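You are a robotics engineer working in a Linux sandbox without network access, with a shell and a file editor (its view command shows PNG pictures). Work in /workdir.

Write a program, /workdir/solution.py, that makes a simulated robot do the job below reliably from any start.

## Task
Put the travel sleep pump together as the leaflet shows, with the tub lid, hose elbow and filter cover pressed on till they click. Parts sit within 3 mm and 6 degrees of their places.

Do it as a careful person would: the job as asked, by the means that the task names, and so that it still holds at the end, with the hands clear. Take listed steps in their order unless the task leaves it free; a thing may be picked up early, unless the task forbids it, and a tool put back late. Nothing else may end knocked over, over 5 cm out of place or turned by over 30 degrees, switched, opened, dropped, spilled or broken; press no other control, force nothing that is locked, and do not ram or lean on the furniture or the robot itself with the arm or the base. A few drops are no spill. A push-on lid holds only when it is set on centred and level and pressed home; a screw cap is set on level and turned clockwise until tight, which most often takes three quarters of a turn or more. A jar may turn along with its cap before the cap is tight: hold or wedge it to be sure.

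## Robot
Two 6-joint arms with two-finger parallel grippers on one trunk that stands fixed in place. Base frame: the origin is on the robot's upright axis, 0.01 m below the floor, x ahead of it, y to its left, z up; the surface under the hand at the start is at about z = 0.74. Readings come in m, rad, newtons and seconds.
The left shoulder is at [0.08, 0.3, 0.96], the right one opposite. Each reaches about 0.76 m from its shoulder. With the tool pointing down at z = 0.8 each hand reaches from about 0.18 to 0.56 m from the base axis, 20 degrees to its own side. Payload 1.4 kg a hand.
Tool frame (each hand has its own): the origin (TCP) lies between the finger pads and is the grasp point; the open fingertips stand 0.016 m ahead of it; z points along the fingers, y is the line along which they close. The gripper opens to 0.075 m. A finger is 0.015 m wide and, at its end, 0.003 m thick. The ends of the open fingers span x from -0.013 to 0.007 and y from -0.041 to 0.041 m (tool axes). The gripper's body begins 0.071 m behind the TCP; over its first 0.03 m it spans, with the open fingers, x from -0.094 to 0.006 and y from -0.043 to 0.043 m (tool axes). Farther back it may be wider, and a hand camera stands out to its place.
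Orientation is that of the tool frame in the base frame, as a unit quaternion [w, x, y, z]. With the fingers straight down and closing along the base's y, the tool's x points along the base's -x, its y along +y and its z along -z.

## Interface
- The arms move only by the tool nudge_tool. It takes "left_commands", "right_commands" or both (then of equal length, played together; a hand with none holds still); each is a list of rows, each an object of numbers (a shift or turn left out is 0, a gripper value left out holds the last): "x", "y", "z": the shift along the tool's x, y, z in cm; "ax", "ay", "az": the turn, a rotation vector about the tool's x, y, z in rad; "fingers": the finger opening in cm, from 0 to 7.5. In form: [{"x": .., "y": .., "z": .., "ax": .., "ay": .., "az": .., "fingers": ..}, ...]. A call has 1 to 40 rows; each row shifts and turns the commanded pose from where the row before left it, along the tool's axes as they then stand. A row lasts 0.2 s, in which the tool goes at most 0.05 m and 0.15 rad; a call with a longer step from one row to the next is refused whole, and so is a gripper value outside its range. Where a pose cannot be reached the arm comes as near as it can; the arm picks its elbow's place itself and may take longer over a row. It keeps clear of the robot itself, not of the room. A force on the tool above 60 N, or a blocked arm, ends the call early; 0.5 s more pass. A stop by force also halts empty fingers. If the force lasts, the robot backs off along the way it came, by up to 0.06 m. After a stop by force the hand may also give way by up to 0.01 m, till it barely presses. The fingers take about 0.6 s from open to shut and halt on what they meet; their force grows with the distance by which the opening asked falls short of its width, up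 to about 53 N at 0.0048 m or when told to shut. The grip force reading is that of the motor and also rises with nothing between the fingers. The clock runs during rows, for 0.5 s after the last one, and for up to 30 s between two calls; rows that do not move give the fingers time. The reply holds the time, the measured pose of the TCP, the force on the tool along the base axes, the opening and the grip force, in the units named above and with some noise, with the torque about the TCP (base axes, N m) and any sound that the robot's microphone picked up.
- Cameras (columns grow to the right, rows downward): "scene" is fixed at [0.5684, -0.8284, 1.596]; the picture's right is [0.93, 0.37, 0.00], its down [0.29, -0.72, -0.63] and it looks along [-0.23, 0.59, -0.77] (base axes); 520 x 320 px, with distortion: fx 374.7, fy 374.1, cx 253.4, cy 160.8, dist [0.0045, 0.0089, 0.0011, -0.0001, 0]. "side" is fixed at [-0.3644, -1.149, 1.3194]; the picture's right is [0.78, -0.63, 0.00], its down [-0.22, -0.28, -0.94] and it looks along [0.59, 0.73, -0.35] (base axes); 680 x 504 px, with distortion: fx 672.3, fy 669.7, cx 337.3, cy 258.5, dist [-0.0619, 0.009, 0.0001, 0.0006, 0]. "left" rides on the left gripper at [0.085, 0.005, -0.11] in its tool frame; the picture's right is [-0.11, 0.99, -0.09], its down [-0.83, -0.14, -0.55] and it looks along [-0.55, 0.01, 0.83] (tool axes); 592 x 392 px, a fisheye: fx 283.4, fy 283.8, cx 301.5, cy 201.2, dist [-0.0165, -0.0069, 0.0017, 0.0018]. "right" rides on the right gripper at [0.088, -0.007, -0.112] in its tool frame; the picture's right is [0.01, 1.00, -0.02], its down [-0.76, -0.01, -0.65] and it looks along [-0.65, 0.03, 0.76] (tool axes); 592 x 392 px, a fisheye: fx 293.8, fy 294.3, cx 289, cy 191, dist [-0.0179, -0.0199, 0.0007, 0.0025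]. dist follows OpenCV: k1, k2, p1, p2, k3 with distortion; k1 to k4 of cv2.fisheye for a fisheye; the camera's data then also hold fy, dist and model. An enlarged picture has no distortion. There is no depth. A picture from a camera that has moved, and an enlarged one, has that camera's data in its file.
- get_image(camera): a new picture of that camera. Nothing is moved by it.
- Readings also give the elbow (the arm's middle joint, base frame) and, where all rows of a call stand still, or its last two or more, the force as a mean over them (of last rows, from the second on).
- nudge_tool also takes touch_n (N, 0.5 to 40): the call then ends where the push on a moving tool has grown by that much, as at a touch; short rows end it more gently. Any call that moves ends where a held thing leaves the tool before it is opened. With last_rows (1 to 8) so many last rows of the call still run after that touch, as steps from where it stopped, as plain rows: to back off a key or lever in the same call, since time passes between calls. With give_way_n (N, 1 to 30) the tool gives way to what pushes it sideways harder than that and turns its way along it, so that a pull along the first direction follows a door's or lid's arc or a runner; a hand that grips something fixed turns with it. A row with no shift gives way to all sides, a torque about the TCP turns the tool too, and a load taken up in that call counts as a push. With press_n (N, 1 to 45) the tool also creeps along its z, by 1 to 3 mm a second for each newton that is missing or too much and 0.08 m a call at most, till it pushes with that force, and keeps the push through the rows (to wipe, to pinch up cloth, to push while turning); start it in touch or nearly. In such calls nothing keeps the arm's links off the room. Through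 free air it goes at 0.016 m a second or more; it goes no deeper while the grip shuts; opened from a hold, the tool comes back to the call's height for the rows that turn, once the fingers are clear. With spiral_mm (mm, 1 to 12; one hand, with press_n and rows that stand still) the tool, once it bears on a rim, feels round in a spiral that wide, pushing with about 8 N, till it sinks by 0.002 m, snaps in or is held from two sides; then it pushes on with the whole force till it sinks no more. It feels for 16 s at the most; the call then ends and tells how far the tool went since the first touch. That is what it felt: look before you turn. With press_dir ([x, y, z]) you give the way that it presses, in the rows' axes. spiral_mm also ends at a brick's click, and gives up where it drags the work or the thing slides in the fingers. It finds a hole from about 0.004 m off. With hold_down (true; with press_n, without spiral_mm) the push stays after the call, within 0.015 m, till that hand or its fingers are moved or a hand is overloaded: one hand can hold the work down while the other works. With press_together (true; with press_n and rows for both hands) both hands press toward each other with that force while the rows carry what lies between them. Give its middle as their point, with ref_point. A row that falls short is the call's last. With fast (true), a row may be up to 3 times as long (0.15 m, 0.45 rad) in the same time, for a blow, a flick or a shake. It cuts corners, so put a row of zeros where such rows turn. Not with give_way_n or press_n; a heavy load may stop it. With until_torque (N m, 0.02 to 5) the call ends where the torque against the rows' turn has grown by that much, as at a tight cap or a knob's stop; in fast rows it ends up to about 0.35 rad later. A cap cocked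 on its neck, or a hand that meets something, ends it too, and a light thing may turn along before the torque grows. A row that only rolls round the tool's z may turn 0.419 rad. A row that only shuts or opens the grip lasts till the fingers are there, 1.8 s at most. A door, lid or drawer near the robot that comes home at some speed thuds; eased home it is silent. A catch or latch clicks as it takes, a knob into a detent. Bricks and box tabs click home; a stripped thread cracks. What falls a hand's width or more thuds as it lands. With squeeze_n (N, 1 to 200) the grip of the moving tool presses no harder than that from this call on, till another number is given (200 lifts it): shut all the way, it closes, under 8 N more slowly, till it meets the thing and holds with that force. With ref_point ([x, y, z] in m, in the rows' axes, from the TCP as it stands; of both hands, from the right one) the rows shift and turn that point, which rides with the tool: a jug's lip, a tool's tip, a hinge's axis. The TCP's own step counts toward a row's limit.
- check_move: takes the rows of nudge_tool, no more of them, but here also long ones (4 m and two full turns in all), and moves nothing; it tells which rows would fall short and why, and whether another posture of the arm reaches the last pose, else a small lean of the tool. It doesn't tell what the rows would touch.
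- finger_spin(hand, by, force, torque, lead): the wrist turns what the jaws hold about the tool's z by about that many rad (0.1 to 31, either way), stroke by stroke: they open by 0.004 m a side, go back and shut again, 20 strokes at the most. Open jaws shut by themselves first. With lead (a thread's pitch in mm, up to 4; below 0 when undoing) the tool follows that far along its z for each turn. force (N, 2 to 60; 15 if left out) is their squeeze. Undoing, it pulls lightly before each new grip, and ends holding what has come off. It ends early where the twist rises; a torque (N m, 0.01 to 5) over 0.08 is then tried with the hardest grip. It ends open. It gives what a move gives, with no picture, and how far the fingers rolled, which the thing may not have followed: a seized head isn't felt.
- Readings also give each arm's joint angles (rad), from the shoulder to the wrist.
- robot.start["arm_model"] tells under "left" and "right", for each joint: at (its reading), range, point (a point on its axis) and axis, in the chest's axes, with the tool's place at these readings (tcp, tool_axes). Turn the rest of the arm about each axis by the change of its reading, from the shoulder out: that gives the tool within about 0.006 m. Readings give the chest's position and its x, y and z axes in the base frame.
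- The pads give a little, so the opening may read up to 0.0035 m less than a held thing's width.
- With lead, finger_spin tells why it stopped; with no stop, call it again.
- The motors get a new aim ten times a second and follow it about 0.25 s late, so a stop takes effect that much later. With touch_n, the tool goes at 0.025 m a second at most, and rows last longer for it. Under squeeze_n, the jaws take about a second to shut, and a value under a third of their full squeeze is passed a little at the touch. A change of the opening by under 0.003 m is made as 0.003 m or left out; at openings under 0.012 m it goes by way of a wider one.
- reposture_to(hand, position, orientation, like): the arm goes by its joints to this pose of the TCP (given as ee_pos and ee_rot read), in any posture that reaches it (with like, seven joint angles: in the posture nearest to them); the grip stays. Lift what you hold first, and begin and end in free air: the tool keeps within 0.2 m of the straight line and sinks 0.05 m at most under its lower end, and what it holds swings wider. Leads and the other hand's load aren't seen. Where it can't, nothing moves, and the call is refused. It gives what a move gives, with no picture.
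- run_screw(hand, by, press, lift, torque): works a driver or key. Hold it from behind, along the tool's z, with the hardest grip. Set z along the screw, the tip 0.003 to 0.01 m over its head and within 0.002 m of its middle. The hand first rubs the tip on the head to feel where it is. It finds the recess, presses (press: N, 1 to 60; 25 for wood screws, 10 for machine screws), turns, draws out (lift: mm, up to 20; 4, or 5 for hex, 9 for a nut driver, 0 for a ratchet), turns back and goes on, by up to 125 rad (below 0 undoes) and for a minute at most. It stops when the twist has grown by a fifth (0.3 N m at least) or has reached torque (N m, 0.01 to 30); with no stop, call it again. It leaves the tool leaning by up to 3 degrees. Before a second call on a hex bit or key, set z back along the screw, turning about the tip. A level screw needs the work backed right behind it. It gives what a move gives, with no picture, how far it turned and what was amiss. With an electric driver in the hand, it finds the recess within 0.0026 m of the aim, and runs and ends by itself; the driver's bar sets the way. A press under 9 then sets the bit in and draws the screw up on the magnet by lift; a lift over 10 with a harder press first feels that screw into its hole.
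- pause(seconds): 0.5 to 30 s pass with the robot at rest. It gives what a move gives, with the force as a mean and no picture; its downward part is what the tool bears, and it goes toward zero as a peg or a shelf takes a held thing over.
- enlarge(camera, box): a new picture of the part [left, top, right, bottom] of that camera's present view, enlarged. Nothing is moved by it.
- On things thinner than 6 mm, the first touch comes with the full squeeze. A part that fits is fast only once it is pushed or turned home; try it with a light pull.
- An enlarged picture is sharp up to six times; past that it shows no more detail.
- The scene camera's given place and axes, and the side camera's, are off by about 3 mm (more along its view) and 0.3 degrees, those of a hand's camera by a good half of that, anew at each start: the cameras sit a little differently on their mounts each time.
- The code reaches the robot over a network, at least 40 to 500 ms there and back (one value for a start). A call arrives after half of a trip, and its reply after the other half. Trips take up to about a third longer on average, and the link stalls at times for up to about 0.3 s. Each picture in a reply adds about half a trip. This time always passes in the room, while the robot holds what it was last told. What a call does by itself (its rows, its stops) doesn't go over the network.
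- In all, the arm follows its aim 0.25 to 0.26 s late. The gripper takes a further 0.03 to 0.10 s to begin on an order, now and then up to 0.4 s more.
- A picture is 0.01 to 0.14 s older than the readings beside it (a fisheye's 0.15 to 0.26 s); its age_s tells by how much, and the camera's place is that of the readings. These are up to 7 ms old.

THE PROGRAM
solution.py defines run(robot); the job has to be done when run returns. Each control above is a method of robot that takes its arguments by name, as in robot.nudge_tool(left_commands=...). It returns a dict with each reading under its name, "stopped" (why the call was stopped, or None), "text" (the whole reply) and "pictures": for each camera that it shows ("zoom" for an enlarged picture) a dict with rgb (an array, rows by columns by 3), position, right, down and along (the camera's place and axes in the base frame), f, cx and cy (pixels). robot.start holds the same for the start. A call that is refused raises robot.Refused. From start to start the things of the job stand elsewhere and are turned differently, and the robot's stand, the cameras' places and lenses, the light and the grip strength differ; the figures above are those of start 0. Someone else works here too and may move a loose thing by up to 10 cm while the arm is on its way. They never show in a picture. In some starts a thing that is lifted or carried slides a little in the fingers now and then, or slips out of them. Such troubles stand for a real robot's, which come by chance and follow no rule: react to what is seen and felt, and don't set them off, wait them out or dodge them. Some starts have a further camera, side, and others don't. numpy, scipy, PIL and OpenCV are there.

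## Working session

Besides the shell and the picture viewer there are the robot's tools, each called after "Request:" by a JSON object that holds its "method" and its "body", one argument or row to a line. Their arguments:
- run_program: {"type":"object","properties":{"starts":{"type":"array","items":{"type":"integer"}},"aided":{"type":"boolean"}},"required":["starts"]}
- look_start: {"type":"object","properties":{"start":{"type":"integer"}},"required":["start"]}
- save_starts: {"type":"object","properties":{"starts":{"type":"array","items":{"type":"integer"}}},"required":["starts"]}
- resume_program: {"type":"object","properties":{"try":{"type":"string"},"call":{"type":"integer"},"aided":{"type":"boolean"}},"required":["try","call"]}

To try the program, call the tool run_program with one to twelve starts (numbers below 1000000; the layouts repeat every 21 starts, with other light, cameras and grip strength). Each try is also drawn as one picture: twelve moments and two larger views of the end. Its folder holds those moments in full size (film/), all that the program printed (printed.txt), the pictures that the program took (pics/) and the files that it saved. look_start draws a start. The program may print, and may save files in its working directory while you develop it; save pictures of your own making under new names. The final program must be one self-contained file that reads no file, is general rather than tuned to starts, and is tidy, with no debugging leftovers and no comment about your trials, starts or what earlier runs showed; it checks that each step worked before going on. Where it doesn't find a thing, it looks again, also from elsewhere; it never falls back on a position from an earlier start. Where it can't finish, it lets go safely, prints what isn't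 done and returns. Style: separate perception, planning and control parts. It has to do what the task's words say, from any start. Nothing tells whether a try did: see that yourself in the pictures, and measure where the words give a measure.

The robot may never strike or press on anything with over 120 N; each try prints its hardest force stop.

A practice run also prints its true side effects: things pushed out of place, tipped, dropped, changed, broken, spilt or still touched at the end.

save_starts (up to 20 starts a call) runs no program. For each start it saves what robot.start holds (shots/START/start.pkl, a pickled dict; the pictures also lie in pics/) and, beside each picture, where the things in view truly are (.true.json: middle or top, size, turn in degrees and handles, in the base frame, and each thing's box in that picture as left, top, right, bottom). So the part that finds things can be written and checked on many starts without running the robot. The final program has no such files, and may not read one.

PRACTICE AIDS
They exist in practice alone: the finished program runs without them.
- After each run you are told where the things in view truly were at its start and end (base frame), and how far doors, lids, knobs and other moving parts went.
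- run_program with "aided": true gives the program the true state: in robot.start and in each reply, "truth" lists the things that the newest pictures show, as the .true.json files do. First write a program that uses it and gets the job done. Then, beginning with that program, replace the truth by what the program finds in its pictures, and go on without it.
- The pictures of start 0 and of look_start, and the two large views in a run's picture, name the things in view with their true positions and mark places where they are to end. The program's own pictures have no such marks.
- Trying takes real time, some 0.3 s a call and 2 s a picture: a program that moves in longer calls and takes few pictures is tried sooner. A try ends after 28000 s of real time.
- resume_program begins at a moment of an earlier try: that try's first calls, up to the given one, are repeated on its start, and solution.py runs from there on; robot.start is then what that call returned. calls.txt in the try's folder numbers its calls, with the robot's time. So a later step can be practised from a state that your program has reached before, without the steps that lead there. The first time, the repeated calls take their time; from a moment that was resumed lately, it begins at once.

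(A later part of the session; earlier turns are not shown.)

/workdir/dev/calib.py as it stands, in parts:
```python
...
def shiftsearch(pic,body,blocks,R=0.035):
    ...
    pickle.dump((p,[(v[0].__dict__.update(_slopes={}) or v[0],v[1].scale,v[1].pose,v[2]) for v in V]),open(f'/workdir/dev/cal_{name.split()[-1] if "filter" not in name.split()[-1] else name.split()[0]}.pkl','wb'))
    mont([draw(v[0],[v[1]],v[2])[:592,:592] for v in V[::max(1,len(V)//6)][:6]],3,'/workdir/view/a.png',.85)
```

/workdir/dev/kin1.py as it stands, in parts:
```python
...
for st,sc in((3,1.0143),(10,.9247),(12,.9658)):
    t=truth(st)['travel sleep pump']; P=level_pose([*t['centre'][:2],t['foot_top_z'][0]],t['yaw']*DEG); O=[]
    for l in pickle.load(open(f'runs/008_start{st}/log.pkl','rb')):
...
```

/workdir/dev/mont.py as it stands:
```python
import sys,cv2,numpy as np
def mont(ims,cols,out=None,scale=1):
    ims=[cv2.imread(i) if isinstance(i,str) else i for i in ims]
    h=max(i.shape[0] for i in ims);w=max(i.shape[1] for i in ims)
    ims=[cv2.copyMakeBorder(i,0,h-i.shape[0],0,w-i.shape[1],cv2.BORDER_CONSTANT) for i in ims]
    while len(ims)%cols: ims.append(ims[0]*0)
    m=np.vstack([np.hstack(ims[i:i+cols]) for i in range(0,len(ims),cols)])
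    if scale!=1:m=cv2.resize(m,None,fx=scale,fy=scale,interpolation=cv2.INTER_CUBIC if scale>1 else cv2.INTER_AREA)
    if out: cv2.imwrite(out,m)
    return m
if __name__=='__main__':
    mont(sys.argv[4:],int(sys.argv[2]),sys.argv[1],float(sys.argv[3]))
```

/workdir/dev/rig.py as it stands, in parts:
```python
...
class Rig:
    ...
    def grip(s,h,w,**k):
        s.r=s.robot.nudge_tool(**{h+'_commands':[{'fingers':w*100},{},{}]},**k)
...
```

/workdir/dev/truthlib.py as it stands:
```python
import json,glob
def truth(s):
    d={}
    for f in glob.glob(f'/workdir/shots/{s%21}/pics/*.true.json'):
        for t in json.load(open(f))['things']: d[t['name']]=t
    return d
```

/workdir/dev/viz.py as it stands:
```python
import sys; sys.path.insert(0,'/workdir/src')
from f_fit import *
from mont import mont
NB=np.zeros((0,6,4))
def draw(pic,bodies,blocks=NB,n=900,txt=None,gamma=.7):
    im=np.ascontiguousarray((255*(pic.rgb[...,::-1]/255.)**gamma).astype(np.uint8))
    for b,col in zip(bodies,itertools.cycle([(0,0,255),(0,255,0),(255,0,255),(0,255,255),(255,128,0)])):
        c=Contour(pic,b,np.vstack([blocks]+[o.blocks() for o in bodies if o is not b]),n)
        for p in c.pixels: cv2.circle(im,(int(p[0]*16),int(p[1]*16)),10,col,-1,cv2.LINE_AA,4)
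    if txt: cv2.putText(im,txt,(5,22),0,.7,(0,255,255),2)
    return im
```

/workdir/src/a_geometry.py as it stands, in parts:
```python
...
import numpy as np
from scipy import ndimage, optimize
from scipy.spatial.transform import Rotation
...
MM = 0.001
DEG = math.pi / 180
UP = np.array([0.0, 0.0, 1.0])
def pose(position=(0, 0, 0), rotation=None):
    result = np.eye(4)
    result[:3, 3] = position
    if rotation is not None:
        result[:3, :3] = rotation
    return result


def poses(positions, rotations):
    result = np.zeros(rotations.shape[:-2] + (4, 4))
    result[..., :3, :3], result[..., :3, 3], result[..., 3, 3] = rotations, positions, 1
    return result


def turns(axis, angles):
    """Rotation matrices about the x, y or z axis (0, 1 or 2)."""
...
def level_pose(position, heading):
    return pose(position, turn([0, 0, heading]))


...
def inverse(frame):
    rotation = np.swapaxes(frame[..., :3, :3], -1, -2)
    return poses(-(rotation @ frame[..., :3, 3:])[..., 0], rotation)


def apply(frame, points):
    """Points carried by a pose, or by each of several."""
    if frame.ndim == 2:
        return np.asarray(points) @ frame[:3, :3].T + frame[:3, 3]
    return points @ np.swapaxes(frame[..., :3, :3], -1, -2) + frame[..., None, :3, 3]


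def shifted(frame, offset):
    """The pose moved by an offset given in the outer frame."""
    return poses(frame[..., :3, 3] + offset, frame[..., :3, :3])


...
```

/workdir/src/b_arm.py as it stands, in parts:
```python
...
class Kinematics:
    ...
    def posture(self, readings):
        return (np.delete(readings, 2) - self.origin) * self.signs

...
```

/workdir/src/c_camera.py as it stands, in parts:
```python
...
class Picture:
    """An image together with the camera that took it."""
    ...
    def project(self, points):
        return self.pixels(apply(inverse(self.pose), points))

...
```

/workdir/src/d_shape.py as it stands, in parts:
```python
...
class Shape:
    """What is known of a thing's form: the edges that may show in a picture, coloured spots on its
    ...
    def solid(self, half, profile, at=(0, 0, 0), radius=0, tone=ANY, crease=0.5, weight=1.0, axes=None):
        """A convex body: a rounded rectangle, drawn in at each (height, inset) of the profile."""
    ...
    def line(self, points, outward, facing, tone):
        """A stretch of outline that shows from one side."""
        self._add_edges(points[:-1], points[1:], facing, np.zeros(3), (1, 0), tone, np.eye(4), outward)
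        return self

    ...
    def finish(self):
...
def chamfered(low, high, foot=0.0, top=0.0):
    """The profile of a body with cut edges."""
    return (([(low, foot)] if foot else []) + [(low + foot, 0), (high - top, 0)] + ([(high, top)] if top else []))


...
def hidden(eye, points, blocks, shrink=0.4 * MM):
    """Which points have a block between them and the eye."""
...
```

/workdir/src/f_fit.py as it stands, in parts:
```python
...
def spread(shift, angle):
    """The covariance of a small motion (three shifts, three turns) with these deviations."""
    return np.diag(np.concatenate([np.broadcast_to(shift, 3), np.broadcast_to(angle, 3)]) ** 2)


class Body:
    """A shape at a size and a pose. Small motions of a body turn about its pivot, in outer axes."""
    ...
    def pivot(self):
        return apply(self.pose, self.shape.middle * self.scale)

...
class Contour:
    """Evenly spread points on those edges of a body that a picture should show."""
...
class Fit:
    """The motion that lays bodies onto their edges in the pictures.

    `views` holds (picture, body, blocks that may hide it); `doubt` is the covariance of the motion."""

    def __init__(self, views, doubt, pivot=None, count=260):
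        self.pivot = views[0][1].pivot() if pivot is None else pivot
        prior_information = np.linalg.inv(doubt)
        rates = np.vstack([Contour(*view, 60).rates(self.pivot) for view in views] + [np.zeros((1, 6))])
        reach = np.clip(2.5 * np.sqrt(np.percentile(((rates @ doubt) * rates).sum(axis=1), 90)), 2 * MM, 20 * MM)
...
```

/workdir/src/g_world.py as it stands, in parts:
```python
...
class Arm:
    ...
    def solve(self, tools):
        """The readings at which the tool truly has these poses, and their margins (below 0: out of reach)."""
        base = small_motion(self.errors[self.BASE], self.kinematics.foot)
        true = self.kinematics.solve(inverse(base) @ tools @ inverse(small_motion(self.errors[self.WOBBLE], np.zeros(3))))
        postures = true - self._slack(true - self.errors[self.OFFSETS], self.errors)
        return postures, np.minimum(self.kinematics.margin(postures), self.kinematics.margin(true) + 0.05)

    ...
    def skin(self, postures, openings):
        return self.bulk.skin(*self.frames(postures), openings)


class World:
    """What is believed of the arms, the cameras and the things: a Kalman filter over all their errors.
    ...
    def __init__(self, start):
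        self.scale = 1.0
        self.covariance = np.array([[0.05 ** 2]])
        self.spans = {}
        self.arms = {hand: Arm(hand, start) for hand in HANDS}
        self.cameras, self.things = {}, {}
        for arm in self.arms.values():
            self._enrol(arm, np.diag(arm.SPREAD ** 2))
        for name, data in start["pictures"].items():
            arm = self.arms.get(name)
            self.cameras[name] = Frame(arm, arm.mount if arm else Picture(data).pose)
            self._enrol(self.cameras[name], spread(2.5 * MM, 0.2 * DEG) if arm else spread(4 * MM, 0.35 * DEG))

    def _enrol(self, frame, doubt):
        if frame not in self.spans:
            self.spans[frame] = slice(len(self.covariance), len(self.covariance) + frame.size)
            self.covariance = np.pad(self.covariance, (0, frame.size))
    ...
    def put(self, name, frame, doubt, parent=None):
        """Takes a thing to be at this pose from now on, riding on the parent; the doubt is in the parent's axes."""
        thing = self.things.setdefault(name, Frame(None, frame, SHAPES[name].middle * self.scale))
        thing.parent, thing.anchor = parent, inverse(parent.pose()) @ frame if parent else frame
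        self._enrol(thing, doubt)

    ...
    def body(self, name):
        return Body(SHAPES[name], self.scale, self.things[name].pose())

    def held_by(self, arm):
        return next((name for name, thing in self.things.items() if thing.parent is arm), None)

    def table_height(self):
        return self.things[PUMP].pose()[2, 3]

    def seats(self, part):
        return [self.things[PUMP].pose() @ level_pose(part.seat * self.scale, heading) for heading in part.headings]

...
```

```bash
cd /workdir && cat > src/j_planner.py <<'E'
from i_survey import *  # build: drop

# ======================================================================================
# Planning: grasps, viewpoints and paths that are in reach and touch nothing.
# ======================================================================================

HOVER = 45 * MM             # how far above a grasp the hand stops to look
FIXTURE_HEIGHT = 22 * MM    # the boards with their clips and rails
ROOMY = 4.0                 # a clearance of this many allowances is as good as any


def wide_opening(width):
    return np.minimum(width + 20 * MM, WIDEST)


def loose_opening(width):
    return np.maximum(width + 6 * MM, 12.5 * MM)


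class Obstacles:
    """All that one arm has to keep clear of."""

    def __init__(self, world, arm, without=(), with_other_arm=True):
        self.table = world.table_height()
        self.groups = []
        for name in world.things:
            if name not in without and name != world.held_by(arm):
                self.add(world.body(name))
        for other in world.arms.values():
            if with_other_arm and other is not arm:
                self.add_arm(other, other.posture)
        sides = [thing.pose()[1, 3] + side * (0.45 if name == PUMP else 0.16)
                 for name, thing in world.things.items() if not thing.parent for side in (1, -1)]
        world.free_sides = self.sides = min(*sides, *world.free_sides), max(*sides, *world.free_sides)

    def add(self, body):
        self._add_group(body.blocks(), apply(body.pose, body.shape.points * body.scale), 30 * MM)

    def add_arm(self, arm, posture):
        self._add_group(arm.blocks(posture) + (0, 0, 0, 25 * MM), arm.skin(posture[None], arm.opening)[0], 70 * MM)

    def _add_group(self, blocks, points, reach):
        self.groups.append((blocks.astype(np.float32), points.min(axis=0) - reach, points.max(axis=0) + reach))

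    def distances(self, points):
        """How far points are from the nearest obstacle, at the least."""
        x, y, z = flat = np.ascontiguousarray(points.reshape(-1, 3).T, np.float32)
        trunk = np.minimum(np.maximum(x - 0.16, z - 0.90), np.maximum(x - 0.06, np.abs(y) - 0.06))
        nearest = np.minimum.reduce([z - self.table, y - self.sides[0], self.sides[1] - y, trunk])
        for blocks, low, high in self.groups:
            near = np.flatnonzero((z < high[2]) & (y > low[1]) & (y < high[1]) & (x > low[0]) & (x < high[0]))
            gaps = (blocks[..., :3] @ flat[:, near] - blocks[..., 3:]).max(axis=1).min(axis=0)
            nearest[near] = np.minimum(nearest[near], gaps)
        return nearest.reshape(points.shape[:-1])

    def clearance(self, arm, postures, openings, floor=0.0, extra=0.0):
        """For each posture, the least ratio of a skin point's distance to its allowance (below 1: too near)."""
        if not len(postures):
            return np.zeros(0)
        points, allowance = arm.skin(postures, openings), arm.bulk.allowance
        floors = np.where(allowance > 3 * MM, self.table + FIXTURE_HEIGHT, floor)
        distances = np.minimum(self.distances(points), points[..., 2] - floors)
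        return np.minimum((distances / (allowance + np.reshape(extra, (-1, 1)))).min(axis=1), ROOMY)


class Grasps:
    """Many ways to hold a part: poses of the tool in the part's frame, with a cost for a weak hold."""

    def __init__(self, part, scale, random, count=12000):
        each = count // len(part.grips)
        samples = [self._sample(grip, scale, random, each) for grip in part.grips]
        self.tools, self.costs = (np.concatenate(column) for column in zip(*samples))
        self.grips = np.repeat(part.grips, each)
        self.widths = np.array([grip.width for grip in self.grips]) * scale
        shares = random.random(len(self.costs))
        self.shorts = shares * part.short
        self.costs += 0.5 * shares

    @staticmethod
    def _sample(grip, scale, random, count):
        rotations = turns(1, random.uniform(0, 2 * math.pi, count)) @ turns(2, math.pi * random.integers(2, size=count))
        contacts = np.insert(random.uniform(-1, 1, (count, 2)) * grip.half * scale, 1, 0, axis=1)
        pads = np.array([0.5, 0, 16]) * MM + random.uniform(2.5 * MM, 12 * MM, (count, 1)) * (-0.2, 0, -1)
        tools = poses(contacts - (rotations @ pads[..., None])[..., 0], rotations)
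        grid = np.meshgrid(*(np.linspace(-half, half, 1 + int(half / (0.8 * MM))) for half in grip.half * scale))
        patch = np.insert(np.reshape(grid, (2, -1)).T, 1, 0, axis=1)
        across, _, along = np.moveaxis(apply(inverse(tools).astype(np.float32), patch.astype(np.float32)), -1, 0) / MM
        covered = (along < 14) & (along > -10) & (across < 4.5) & (across > np.maximum(-11, along / 2 - 11))
        shares = covered / np.maximum(covered.sum(axis=1, keepdims=True), 1)
        centres = shares @ patch
        extent = np.sqrt(np.maximum(shares @ (patch ** 2).sum(axis=1) - (centres ** 2).sum(axis=1), 0))
        frame = pose(grip.at * scale, grip.axes)
        lever = np.linalg.norm(apply(frame, centres)[:, :2], axis=1)
        costs = grip.penalty + 5 * MM / (extent + 0.5 * MM) + lever / (50 * MM)
        return frame @ tools, np.where(extent > 0.5 * MM, costs, np.inf)


def reach_costs(arm, tools, lift):
    """The cost of working at tool poses that must also be in reach when lifted."""
    costs = np.full(len(tools), np.inf)
    likely = np.flatnonzero((tools[:, 2, 2] < 0.1) & (arm.kinematics.margin(arm.kinematics.solve(tools)) > -0.199))
    margin = np.minimum(arm.solve(tools[likely])[1], arm.solve(shifted(tools[likely], lift * UP))[1])
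    tilt = np.arccos(np.clip(-tools[likely, 2, 2], -1, 1))
    costs[likely] = np.where(margin > 0.05, 0.08 / np.maximum(margin, 0.05) + 0.5 * tilt ** 2, np.inf)
    return costs


class Station:
    """A pose at which a part is taken or left, with what each grasp costs there for each arm.

    The costs first tell only of reach; `check` adds what a grasp would come near."""

    def __init__(self, world, part, grasps, frame, seat=False, penalty=0.0):
        self.world, self.part, self.grasps, self.seat, self.penalty = world, part, grasps, seat, penalty
        self.body = Body(part.shape, world.scale, frame)
        lift = part.lead + 20 * MM if seat else HOVER
        self.costs = np.array([reach_costs(arm, self.tools(slice(None)), lift) for arm in world.arms.values()],
                              np.float32)
        self.checked = np.zeros(self.costs.shape, bool)

    def tools(self, chosen):
        return shifted(self.body.pose @ self.grasps.tools[chosen], self.seat * self.grasps.shorts[chosen, None] * UP)

    def check(self, hands, grasps):
        for hand, arm in enumerate(self.world.arms.values()):
            chosen = grasps[(hands == hand) & ~self.checked[hands, grasps]]
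            if len(chosen):
                clearance = self._clearance(arm, self.tools(chosen), self.grasps.widths[chosen])
                self.costs[hand, chosen] += np.where(clearance >= 1, 1.2 / np.maximum(clearance, 1), np.inf)
                self.checked[hand, chosen] = True

    def _clearance(self, arm, tools, widths):
        others, everything = (Obstacles(self.world, arm, [self.part.name], with_other_arm=False) for _ in range(2))
        everything.add(self.body)
        lowest = apply(self.body.pose, self.body.shape.points * self.body.scale)[:, 2].min()
        floor = 0 if self.seat else lowest - 1.5 * MM
        others.table = everything.table = min(others.table, lowest - 1.5 * MM)
        opened = loose_opening(widths) if self.seat else wide_opening(widths)
        clearance = np.full(len(tools), ROOMY)
        for obstacles, openings, lift in ((everything, loose_opening(widths) + MM, 0), (others, widths, 0),
                                          (others, opened, 0), (everything, opened, 0),
                                          (everything, opened, 12 * MM), (everything, opened, 30 * MM)):
            left = np.flatnonzero(clearance >= 1)
            found = obstacles.clearance(arm, arm.solve(shifted(tools[left], lift * UP))[0], openings[left], floor)
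            clearance[left] = np.minimum(clearance[left], found if obstacles is others else ROOMY * (found >= 1))
        return clearance


class Leg:
    """One carry of a part, from station to station, by the best grasp. It costs infinitely much if there is none."""

    def __init__(self, start, end):
        self.start, self.end = start, end
        grasps = start.grasps
        while True:
            costs = self.bounds(start, end)
            hands, chosen = np.unravel_index(np.argsort(costs, axis=None)[:60], costs.shape)
            self.cost = costs[hands[0], chosen[0]]
            if np.isinf(self.cost) or (start.checked & end.checked)[hands[0], chosen[0]]:
                break
            for station in (end, start):
                open_ones = np.isfinite(start.costs[hands, chosen] + end.costs[hands, chosen])
                station.check(hands[open_ones], chosen[open_ones])
        self.arm = start.world.arms[HANDS[hands[0]]]
        self.grasp, self.grip = grasps.tools[chosen[0]], grasps.grips[chosen[0]]
        self.width, self.short = grasps.widths[chosen[0]], grasps.shorts[chosen[0]] * end.seat

    @staticmethod
    def bounds(start, end):
        return start.costs + end.costs + start.grasps.costs + end.penalty


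def resting_poses(shape):
    """The ways in which a shape can lie on a table: (rotation, height of its origin, how steady it is)."""
    points = np.unique(shape.ends.reshape(-1, 3).round(5), axis=0)
    hull = spatial.ConvexHull(points)
    weight_at = shape.points.mean(axis=0)
    rests = []
    for *normal, offset in np.unique(hull.equations.round(4), axis=0):
        rotation = Rotation.align_vectors([-UP], [normal])[0].as_matrix()
        turned, centre = points @ rotation.T, rotation @ weight_at
        footprint = cv2.convexHull((turned[turned[:, 2] < offset + 0.3 * MM, :2] / MM).astype(np.float32))
        steadiness = cv2.pointPolygonTest(footprint, tuple(centre[:2] / MM), True) * MM / (centre[2] - offset)
        rests.append((rotation, -offset, steadiness))
    kept = []
    for rest in sorted(rests, key=lambda rest: -rest[2]):
        if rest[2] > 0.02 and all(rest[0][2] @ other[0][2] < 0.9 for other in kept):
            kept.append(rest)
    return kept


class Router:
    """Finds how to bring a part to its seat: in one carry, or by setting it down to take it anew."""

    SET_DOWN = 1.0      # what setting a part down costs beyond the two carries

    def __init__(self, world, part, random):
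        self.world, self.part = world, part
        self.grasps = Grasps(part, world.scale, random)
        self.seats = [Station(world, part, self.grasps, seat, seat=True) for seat in world.seats(part)]
        self.stops = []

    def legs(self):
        start = Station(self.world, self.part, self.grasps, self.world.body(self.part.name).pose)
        routes = [self._direct(start)]
        if self._cost(routes[0]) > 8:
            self.stops = [Station(self.world, self.part, self.grasps, frame, penalty=self.SET_DOWN + 0.15 / steadiness)
                          for frame, steadiness in table_poses(self.world, self.part)]
            routes.append(self._by_stop(start, self._direct, self._direct_bound))
        if np.isinf(min(map(self._cost, routes))):
            routes.append(self._by_stop(start, lambda stop: self._by_stop(stop, self._direct, self._direct_bound),
                                        lambda stop: 1 - stop.body.pose[2, 2], wanted=1))
        best = min(routes, key=self._cost)
        return best if np.isfinite(self._cost(best)) else []

    @staticmethod
    def _cost(route):
        return sum(leg.cost for leg in route) if route else np.inf

    def _direct(self, start):
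        return [min((Leg(start, seat) for seat in self.seats), key=lambda leg: leg.cost)]

    def _direct_bound(self, start):
        return min(Leg.bounds(start, seat).min() for seat in self.seats)

    def _by_stop(self, start, onward, onward_bound, wanted=6):
        untried, routes = list(self.stops), []
        while untried and len(routes) < wanted:
            bounds = [Leg.bounds(start, stop).min() + onward_bound(stop) for stop in untried]
            if np.isinf(min(bounds)):
                break
            first = Leg(start, untried.pop(np.argmin(bounds)))
            route = [first, *onward(first.end)] if np.isfinite(first.cost) else []
            if len(route) > 1 and np.isfinite(self._cost(route)):
                routes.append(route)
        return min(routes, key=self._cost, default=[])


def table_poses(world, part):
    """Poses in which a part can be set down on the bare table, and how steady each is."""
    others = [world.body(name) for name in world.things if name != part.name]
    spots = world.bare_spots
    room = np.min([np.linalg.norm(spots - body.pivot()[:2], axis=1) - body.shape.radius for body in others], axis=0)
    spots, room = spots[room > 70 * MM], room[room > 70 * MM]
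    if not len(spots):
        return []
    chosen = {np.argmin(np.linalg.norm(spots - wish, axis=1) - np.minimum(room, 0.15))
              for wish in ((0.3, 0), (0.36, 0.2), (0.36, -0.2))}
    found = []
    for index, (rotation, height, steadiness) in itertools.product(chosen, resting_poses(part.shape)):
        if steadiness > 0.12 and rotation[2, 2] > -0.9 or rotation[2, 2] > 0.9:
            for heading in np.arange(0, 360, 30) * DEG:
                turned = turns(2, heading) @ rotation
                foot = spots[index] - (turned @ part.shape.middle)[:2]
                found.append((pose((*foot, world.table_height() + height * world.scale), turned), steadiness))
    return found
E
echo "from g_world import *  # build: drop" > src/i_survey.py
sed -i 's/^from scipy import ndimage, optimize/from scipy import ndimage, optimize, spatial/' src/a_geometry.py
python - <<'E'
p='src/g_world.py'; s=open(p).read()
s=s.replace('''spread(4 * MM, 0.35 * DEG))
''','''spread(4 * MM, 0.35 * DEG))
        across = np.concatenate([arm.skin(arm.posture[None], WIDEST)[0, :, 1] for arm in self.arms.values()])
        self.free_sides = across.min() - 15 * MM, across.max() + 15 * MM    # no wall stands between these
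        self.bare_spots = np.zeros((0, 2))                                  # where the table has room
''')
open(p,'w').write(s)
E
cat > dev/seed.py <<'E'
import sys,pickle,time; sys.path[:0]=['/workdir/src','/workdir/dev']
from j_planner import *
from truthlib import truth
import json,glob
np.set_printoptions(precision=3,suppress=True,linewidth=200)
SC=[1.0349,.9852,.9803,1.0143,.9443,.9889,.9549,.9258,1.015,.9454,.9247,.9247,.9658,1.005,1.0503,.9306,1.031,.9258,1.049,.9399,.9961]
def boards(s):
    B={}
    for k in(s%21,s%21+21):
      for f in glob.glob(f'/workdir/shots/{k}/pics/*.true.json'):
        for t in json.load(open(f))['things']:
            if t['name']=='parts board': B[tuple(t['centre'])]=t
    return list(B.values())
def candidates(name,t,sc):
    sh=SHAPES[name]; Z=turns(2,t['yaw']*DEG)
    if t['tilt']<45: Rs=[Z]
    else: Rs=[turns(2,(t['yaw']+a)*DEG)@r for r,h,st in resting_poses(sh) if abs(r[2,2])<.5 and st>.12 for a in range(0,360,90)]
    return [pose(t['centre']-R@sh.middle*sc,R) for R in Rs]
def spots(s):
    g=np.mgrid[.24:.45:.01,-.45:.35:.01].reshape(2,-1).T; ok=np.ones(len(g),bool)
    for b in boards(s):
        l=(g-b['centre'][:2])@turns(2,b['yaw']*DEG)[:2,:2]; ok&=(np.abs(l)-np.array(b['size'][:2])/2).max(1)>.06
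    return g[ok]
def truthd(s):
    T=truth(s); T[PUMP]=T.pop('travel sleep pump'); return T
E
cat > dev/plan1.py <<'E'
from seed import *
def tilt(T): return math.degrees(math.acos(min(1,-T[2,2])))*(1 if T[2,0]<0 else -1)
for s in map(int,sys.argv[1:]):
    w=World(pickle.load(open(f'shots/{s}/start.pkl','rb'))); w.scale=SC[s]; T=truthd(s); w.bare_spots=spots(s)
    for n in SHAPES: w.put(n,candidates(n,T[n],w.scale)[0],spread(.001,.01))
    out=[];t0=time.time()
    for p in PARTS:
        L=Router(w,p,np.random.default_rng(0)).legs()
        out.append(p.name.replace(' filter','').split()[-1][:4]+' '+'+'.join(f'{l.arm.name[0].upper()}{l.width*1e3:.0f}({tilt(l.start.body.pose@l.grasp):.0f}'+(f',{tilt(l.end.body.pose@l.grasp):.0f}' if T[p.name]['tilt']>45 else '')+f'){l.cost:.1f}' for l in L))
        w.put(p.name,w.seats(p)[0],spread(.001,.01),w.things[PUMP])
    print(s,'|'.join(out),'%.0fs'%(time.time()-t0),flush=True)
E
export OPENBLAS_NUM_THREADS=1; python -c "
import sys; sys.path.insert(0,'dev')
from seed import *
for p in PARTS: print(p.name,[(r[2].round(2).tolist(),round(h*1e3,1),round(s,2)) for r,h,s in resting_poses(p.shape)][:6])
" | sed 's/np.float64//g'; (python dev/plan1.py 0 1 2 3 4 5 6 7 8 9 10 > /tmp/a.txt 2>&1 & python dev/plan1.py 11 12 13 14 15 16 17 18 19 20 > /tmp/b.txt 2>&1; wait); cat /tmp/a.txt /tmp/b.txt
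```

```text
water tub [([-0.0, 0.0, -1.0], (60.0), (1.03)), ([1.0, 0.0, 0.0], (29.0), (0.97)), ([-1.0, 0.0, 0.0], (29.0), (0.97)), ([0.0, 0.0, 1.0], (-0.5), (0.92)), ([0.0, 1.0, 0.0], (56.0), (0.5)), ([-0.0, -1.0, 0.0], (56.0), (0.5))]
baffle [([-0.0, -1.0, 0.0], (1.8), (15.32)), ([0.0, 1.0, 0.0], (1.8), (12.34)), ([1.0, 0.0, 0.0], (25.5), (0.06)), ([-1.0, 0.0, 0.0], (25.5), (0.06)), ([0.0, 0.0, 1.0], (0.0), (0.03)), ([-0.0, 0.0, -1.0], (51.0), (0.03))]
tub seal [([-0.0, 0.0, -1.0], (9.0), (11.11)), ([0.0, 0.0, 1.0], (-0.3), (3.53)), ([-1.0, 0.0, 0.0], (29.0), (0.06)), ([1.0, 0.0, 0.0], (29.0), (0.06)), ([0.0, 1.0, 0.0], (56.0), (0.03)), ([-0.0, -1.0, 0.0], (56.0), (0.03))]
tub lid [([0.0, 0.0, 1.0], (0.0), (1.75)), ([-0.0, 0.0, -1.0], (30.0), (0.83)), ([0.73, 0.0, -0.68], (31.4), (0.11)), ([-0.73, 0.0, -0.68], (31.4), (0.11)), ([1.0, 0.0, 0.0], (29.0), (0.1)), ([-1.0, 0.0, 0.0], (29.0), (0.1))]
hose elbow [([-1.0, -0.08, 0.0], (13.5), (0.57)), ([1.0, -0.08, 0.0], (13.5), (0.56)), ([-0.0, -1.0, 0.0], (34.0), (0.19)), ([-0.0, 0.0, -1.0], (46.0), (0.16)), ([0.0, 0.0, 1.0], (-0.0), (0.12)), ([0.13, 0.99, 0.0], (13.4), (0.05))]
pleated filter [([0.0, 1.0, 0.0], (3.0), (4.71)), ([-0.0, -1.0, 0.0], (3.0), (4.71)), ([-0.0, 0.0, -1.0], (30.0), (0.15)), ([0.0, 0.0, 1.0], (0.0), (0.15)), ([1.0, 0.0, 0.0], (22.0), (0.14)), ([-1.0, 0.0, 0.0], (22.0), (0.14))]
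coarse filter [([0.0, 1.0, 0.0], (5.5), (2.53)), ([-0.0, -1.0, 0.0], (5.5), (2.53)), ([0.0, 0.0, 1.0], (0.0), (0.3)), ([-0.0, 0.0, -1.0], (30.0), (0.3)), ([1.0, 0.0, 0.0], (22.0), (0.25)), ([-1.0, 0.0, 0.0], (22.0), (0.25))]
filter cover [([-0.0, 0.0, -1.0], (34.0), (1.36)), ([0.0, 0.0, 1.0], (-0.0), (0.8)), ([-0.0, -1.0, 0.0], (18.0), (0.67)), ([0.0, 1.0, 0.0], (18.0), (0.66)), ([-1.0, 0.0, 0.0], (29.0), (0.41)), ([1.0, 0.0, 0.0], (29.0), (0.41))]
0 tub R60(15)2.1|baff R4(22)1.7|seal R60(-11)3.3|lid R60(-3)2.6|elbo |plea R6(4)2.0|coar R46(2)2.2|cove R37(41)2.7 50s
1 tub R57(15)2.2|baff R3(22)2.2|seal R57(11)3.6|lid R57(23)3.0|elbo L47(-6,-6)3.8+L47(-29,62)4.8|plea L43(26)3.5|coar L43(29)3.0|cove L35(36)2.2 12s
2 tub R57(15)2.1|baff R3(22)1.9|seal R57(11)3.5|lid R29(19)3.0|elbo |plea L6(10)2.3|coar L43(47)4.0|cove L57(20)2.2 53s
3 tub L59(15)2.0|baff L4(22)1.7|seal L59(9)3.2|lid L30(35)2.9|elbo |plea R6(8)2.1|coar R45(21)2.6|cove R37(9)1.8 36s
4 tub L55(7)2.2|baff L3(22)1.8|seal L55(9)3.4|lid L55(16)2.9|elbo R45(-10,-10)3.9+R45(44,-46)4.6|plea R6(-3)2.1|coar L42(31)3.5+R42(19)2.6|cove R34(9)1.9 20s
5 tub L3(43)3.6|baff L3(19)1.8|seal L57(27)5.0+L57(9)3.3|lid L57(16)2.7|elbo R47(23,23)4.1+R47(-26,64)4.3|plea R6(27)2.3|coar R44(19)2.7|cove R57(20)1.9 12s
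6 tub R55(20)2.2|baff R49(37)6.1|seal R55(9)3.5|lid R29(45)3.5|elbo |plea L6(18)2.2|coar L42(25)2.7|cove L55(20)2.0 50s
7 tub R3(29)2.7|baff R3(32)2.3|seal R54(4)3.7+R6(22)4.7|lid R28(26)3.2|elbo |plea L6(38)2.5|coar L41(31)3.4+R41(16)2.7|cove L33(35)2.2 23s
8 tub L3(39)3.7|baff L4(9)7.6+R4(32)2.3|seal L59(-2)3.7+R7(22)4.9|lid L30(51)3.9|elbo |plea R6(19)2.1|coar R45(47)3.8|cove R59(36)2.4 47s
9 tub R3(22)2.3|baff L3(22)1.9|seal L7(1)4.7|lid L55(16)2.7|elbo R21(30,30)5.7+L45(45,-45)4.3|plea R6(47)3.0|coar |cove R34(47)3.1 21s
10 tub R3(13)2.1|baff L3(21)1.9|seal L6(29)5.0+L54(9)3.2|lid L28(7)2.8|elbo |plea R6(-11)2.3|coar R41(16)2.6|cove R54(20)1.9 43s
11 tub R3(43)3.0|baff L3(36)4.4|seal |lid R28(42)3.7|elbo |plea L6(27)2.3|coar L41(29)3.0|cove L54(34)2.3 47s
12 tub R56(25)2.5|baff R3(19)2.0|seal R56(11)3.7|lid R29(19)3.0|elbo |plea L6(37)2.4|coar L42(20)3.2+R42(34)2.7|cove L35(33)2.2 36s
13 tub R3(32)2.8|baff L4(42)3.5|seal L7(-23)5.0|lid R30(38)3.3|elbo |plea L6(8)2.0|coar L44(0)2.3|cove L58(4)1.8 52s
14 tub R61(15)2.0|baff R4(19)1.9|seal R61(9)3.2|lid R61(16)2.7|elbo L50(38,38)4.4+R50(-26,64)6.1|plea R6(22)2.1|coar L46(41)2.7|cove L38(36)2.2 14s
15 tub R3(33)2.7|baff R48(35)4.6|seal |lid R28(38)3.4|elbo L44(-10,-10)3.9+L44(-29,62)5.0|plea L6(27)2.3|coar L41(4)3.1+R41(30)3.2|cove L34(27)2.0 22s
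16 tub L3(42)5.0|baff R53(59)5.3|seal L7(18)4.3+R7(-20)4.7|lid L31(53)3.9|elbo |plea R6(38)2.6|coar R45(14)2.4|cove R37(30)2.0 46s
17 tub R54(27)2.7|baff R3(26)2.0|seal R6(-6)5.3|lid R28(38)3.4|elbo |plea L6(-4)3.7+R6(4)2.1|coar |cove L54(31)2.1 38s
18 tub R61(-17)2.5|baff R4(27)2.1|seal R7(6)4.1|lid R31(24)3.0|elbo L50(33,33)4.6+R50(-26,64)5.0|plea L46(38)2.6|coar L46(34)2.5|cove L61(31)2.1 10s
19 tub L3(40)2.6|baff L3(34)7.9+R3(21)2.1|seal L55(4)3.6+R7(11)4.2|lid L28(42)3.5|elbo R45(5,5)4.0+R45(-29,62)4.9|plea R6(4)2.1|coar R41(19)2.7|cove R55(4)1.9 17s
20 tub R58(7)2.0|baff R3(32)2.4|seal R58(9)3.3|lid R58(23)3.0|elbo |plea L6(15)2.3|coar L44(26)2.8|cove L36(22)1.9 13s
```

```bash
cd /workdir && cat > dev/board1.py <<'E'
from seed import *
from viz import *
from calib import shiftsearch
sh=Shape().solid((100,130),chamfered(0,8),radius=10,crease=.5).finish()
out=[]
for s in range(40):
    d=pickle.load(open(f'shots/{s}/start.pkl','rb')); w=World(d); sc=SC[s%21]
    for h in HANDS:
        pic=Picture(d['pictures'][h]); bl=w.arms[h].blocks()
        for b in boards(s):
            B=Body(sh,sc,level_pose((*b['centre'][:2],b['foot_top_z'][0]),b['yaw']*DEG))
            if len(Contour(pic,B,bl,100).points)<65: continue
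            f=Fit([(pic,shiftsearch(pic,B,bl),bl)],spread(.008,3*DEG))
            if f.support<.5: continue
            x,y=np.meshgrid(np.arange(-110,110,.7),np.arange(140,-140,-.7))
            uv=pic.project(apply(f.body.pose,np.stack([x,y,0*x+14],-1)*MM*sc)).astype(np.float32)
            im=cv2.remap(pic.rgb[...,::-1],uv,None,cv2.INTER_CUBIC); im=np.clip(im*(130/im.mean()),0,255).astype(np.uint8)
            cv2.putText(im,f"{s} y{b['yaw']:.0f} h{b['size'][2]/sc*1e3:.0f}",(5,15),0,.5,(0,0,255),1); out.append((np.linalg.norm(pic.pose[:2,3]-B.pose[:2,3]),im))
out.sort(key=lambda o:o[0]); print(len(out)); mont([o[1] for o in out[:10]],5,'view/a.png')
for s in range(21): print(s,[(b['centre'][:2],b['yaw'],round(b['size'][2]/SC[s]*1e3),b['tilt']) for b in boards(s)])
E
OPENBLAS_NUM_THREADS=1 python dev/board1.py
```

```text
84
0 [([0.325, -0.503], -129.0, 22, 0)]
1 [([0.528, -0.27], -75.0, 22, 0)]
2 [([0.547, -0.281], -92.0, 22, 0), ([0.537, 0.294], -85.0, 18, 0)]
3 [([0.546, 0.229], -108.0, 22, 0)]
4 [([0.531, -0.291], -91.0, 18, 0), ([0.524, 0.272], -86.0, 22, 0)]
5 [([0.466, -0.242], 83.0, 18, 0)]
6 [([0.502, 0.358], -101.0, 18, 0)]
7 [([0.506, -0.419], -103.0, 22, 0), ([0.562, 0.138], -90.0, 18, 0)]
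8 [([0.592, -0.293], -93.0, 18, 0), ([0.511, 0.27], -78.0, 22, 0)]
9 [([0.554, -0.195], 102.0, 18, 0)]
10 [([0.491, -0.282], 90.0, 18, 0)]
11 [([0.474, -0.184], -59.0, 22, 0), ([0.483, 0.291], -79.0, 18, 0)]
12 [([0.476, -0.339], -88.0, 22, 0), ([0.609, 0.3], -81.0, 18, 0)]
13 [([0.477, 0.396], -88.0, 18, 0), ([0.561, -0.156], -74.0, 22, 0)]
14 [([0.468, -0.459], -102.0, 22, 0)]
15 [([0.53, 0.314], -62.0, 18, 0), ([0.531, 0.314], -62.0, 18, 0)]
16 [([0.515, 0.187], 95.0, 22, 0), ([0.582, -0.343], 116.0, 18, 0)]
17 [([0.512, -0.381], -97.0, 22, 0), ([0.512, -0.382], -97.0, 22, 0)]
18 [([0.494, -0.416], -102.0, 22, 0), ([0.536, 0.154], -121.0, 18, 0)]
19 [([0.519, -0.407], -91.0, 18, 0)]
20 [([0.573, 0.189], -101.0, 18, 0), ([0.553, -0.354], -117.0, 22, 0)]
```

View /workdir/view/a.png

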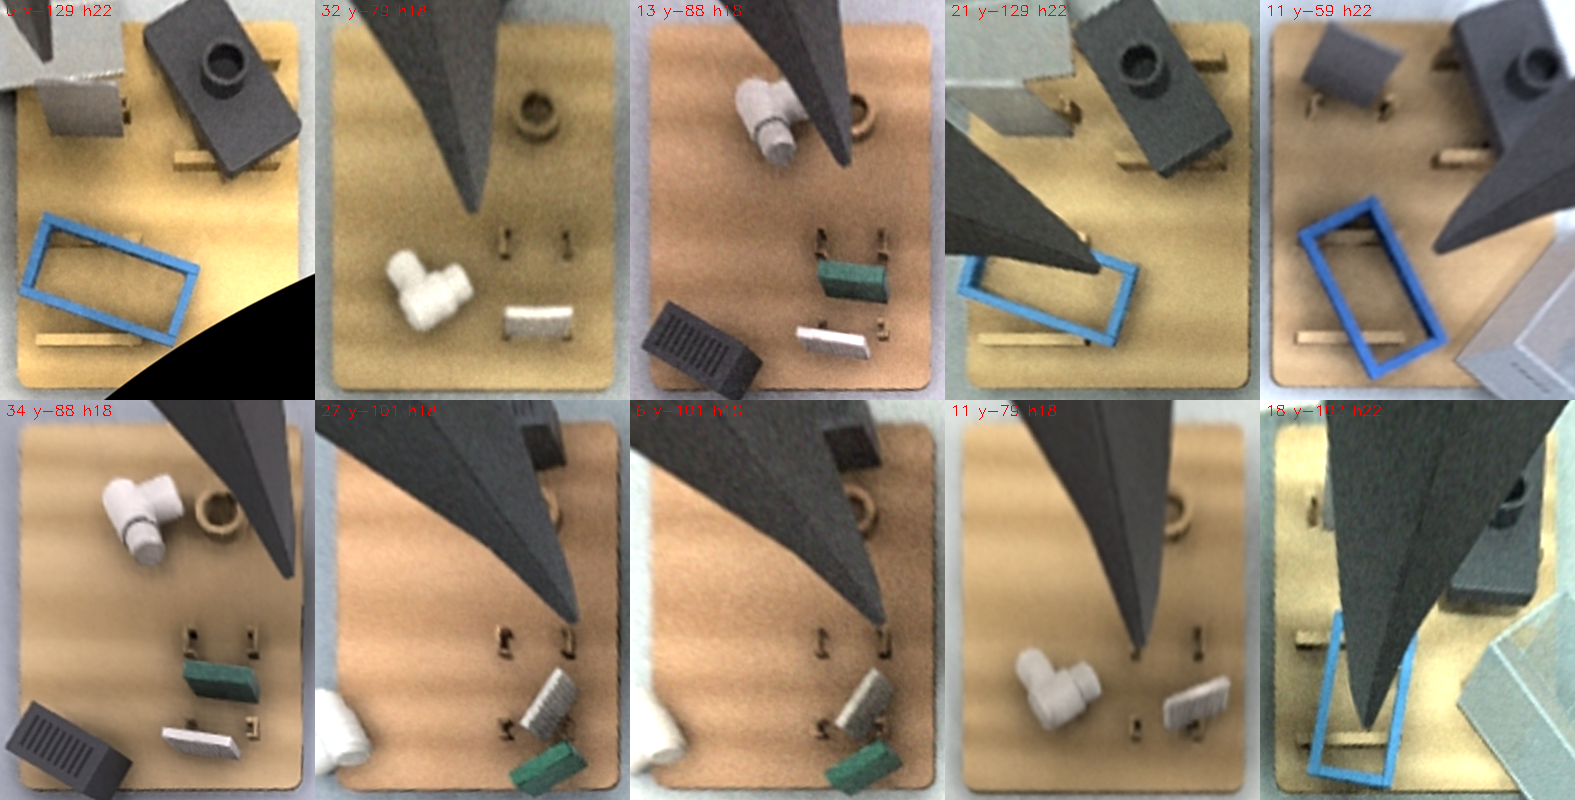

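```bash
cd /workdir && cat > dev/top1.py <<'E'
from seed import *
from viz import *
out=[]
for s in (0,3,5,7,8,11,12,13,15,16,17,19):
    T=truthd(s); z=T[PUMP]['foot_top_z'][0]
    x,y=np.meshgrid(np.arange(-.05,1.0,.004),np.arange(.8,-.8,-.004)); P=np.stack([x,y,0*x+z],-1); acc=0;wt=1e-6
    for k in (s,s+21):
      if k>39: continue
      d=pickle.load(open(f'shots/{k}/start.pkl','rb')); w=World(d); bl=np.vstack([a.blocks() for a in w.arms.values()])
      for c,p in d['pictures'].items():
        pic=Picture(p); uv=pic.project(P).astype(np.float32); ok=((uv>2)&(uv<pic.size-3)).all(-1)&(apply(inverse(pic.pose),P)[...,2]>.05)&~hidden(pic.pose[:3,3],P.reshape(-1,3),bl).reshape(x.shape)
        if c in HANDS: ok&=np.linalg.norm(uv-pic.centre,axis=-1)<290
        im=cv2.remap(pic.rgb[...,::-1],uv,None,cv2.INTER_LINEAR).astype(float); im*=120/im[ok].mean(0); acc=acc+im*ok[...,None]; wt=wt+ok[...,None]
    im=np.clip(acc/wt,0,255).astype(np.uint8)
    for gx in(.2,.4,.6): cv2.line(im,(int((gx+.05)/.004),0),(int((gx+.05)/.004),400),(0,200,0),1)
    for gy in(-.4,0,.4): cv2.line(im,(0,int((.8-gy)/.004)),(400,int((.8-gy)/.004)),(0,200,0),1)
    cv2.putText(im,str(s),(5,15),0,.5,(0,0,255),1); out.append(im)
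mont(out,6,'view/a.png')
E
OPENBLAS_NUM_THREADS=1 python dev/top1.py
```

```text
(no output)
```

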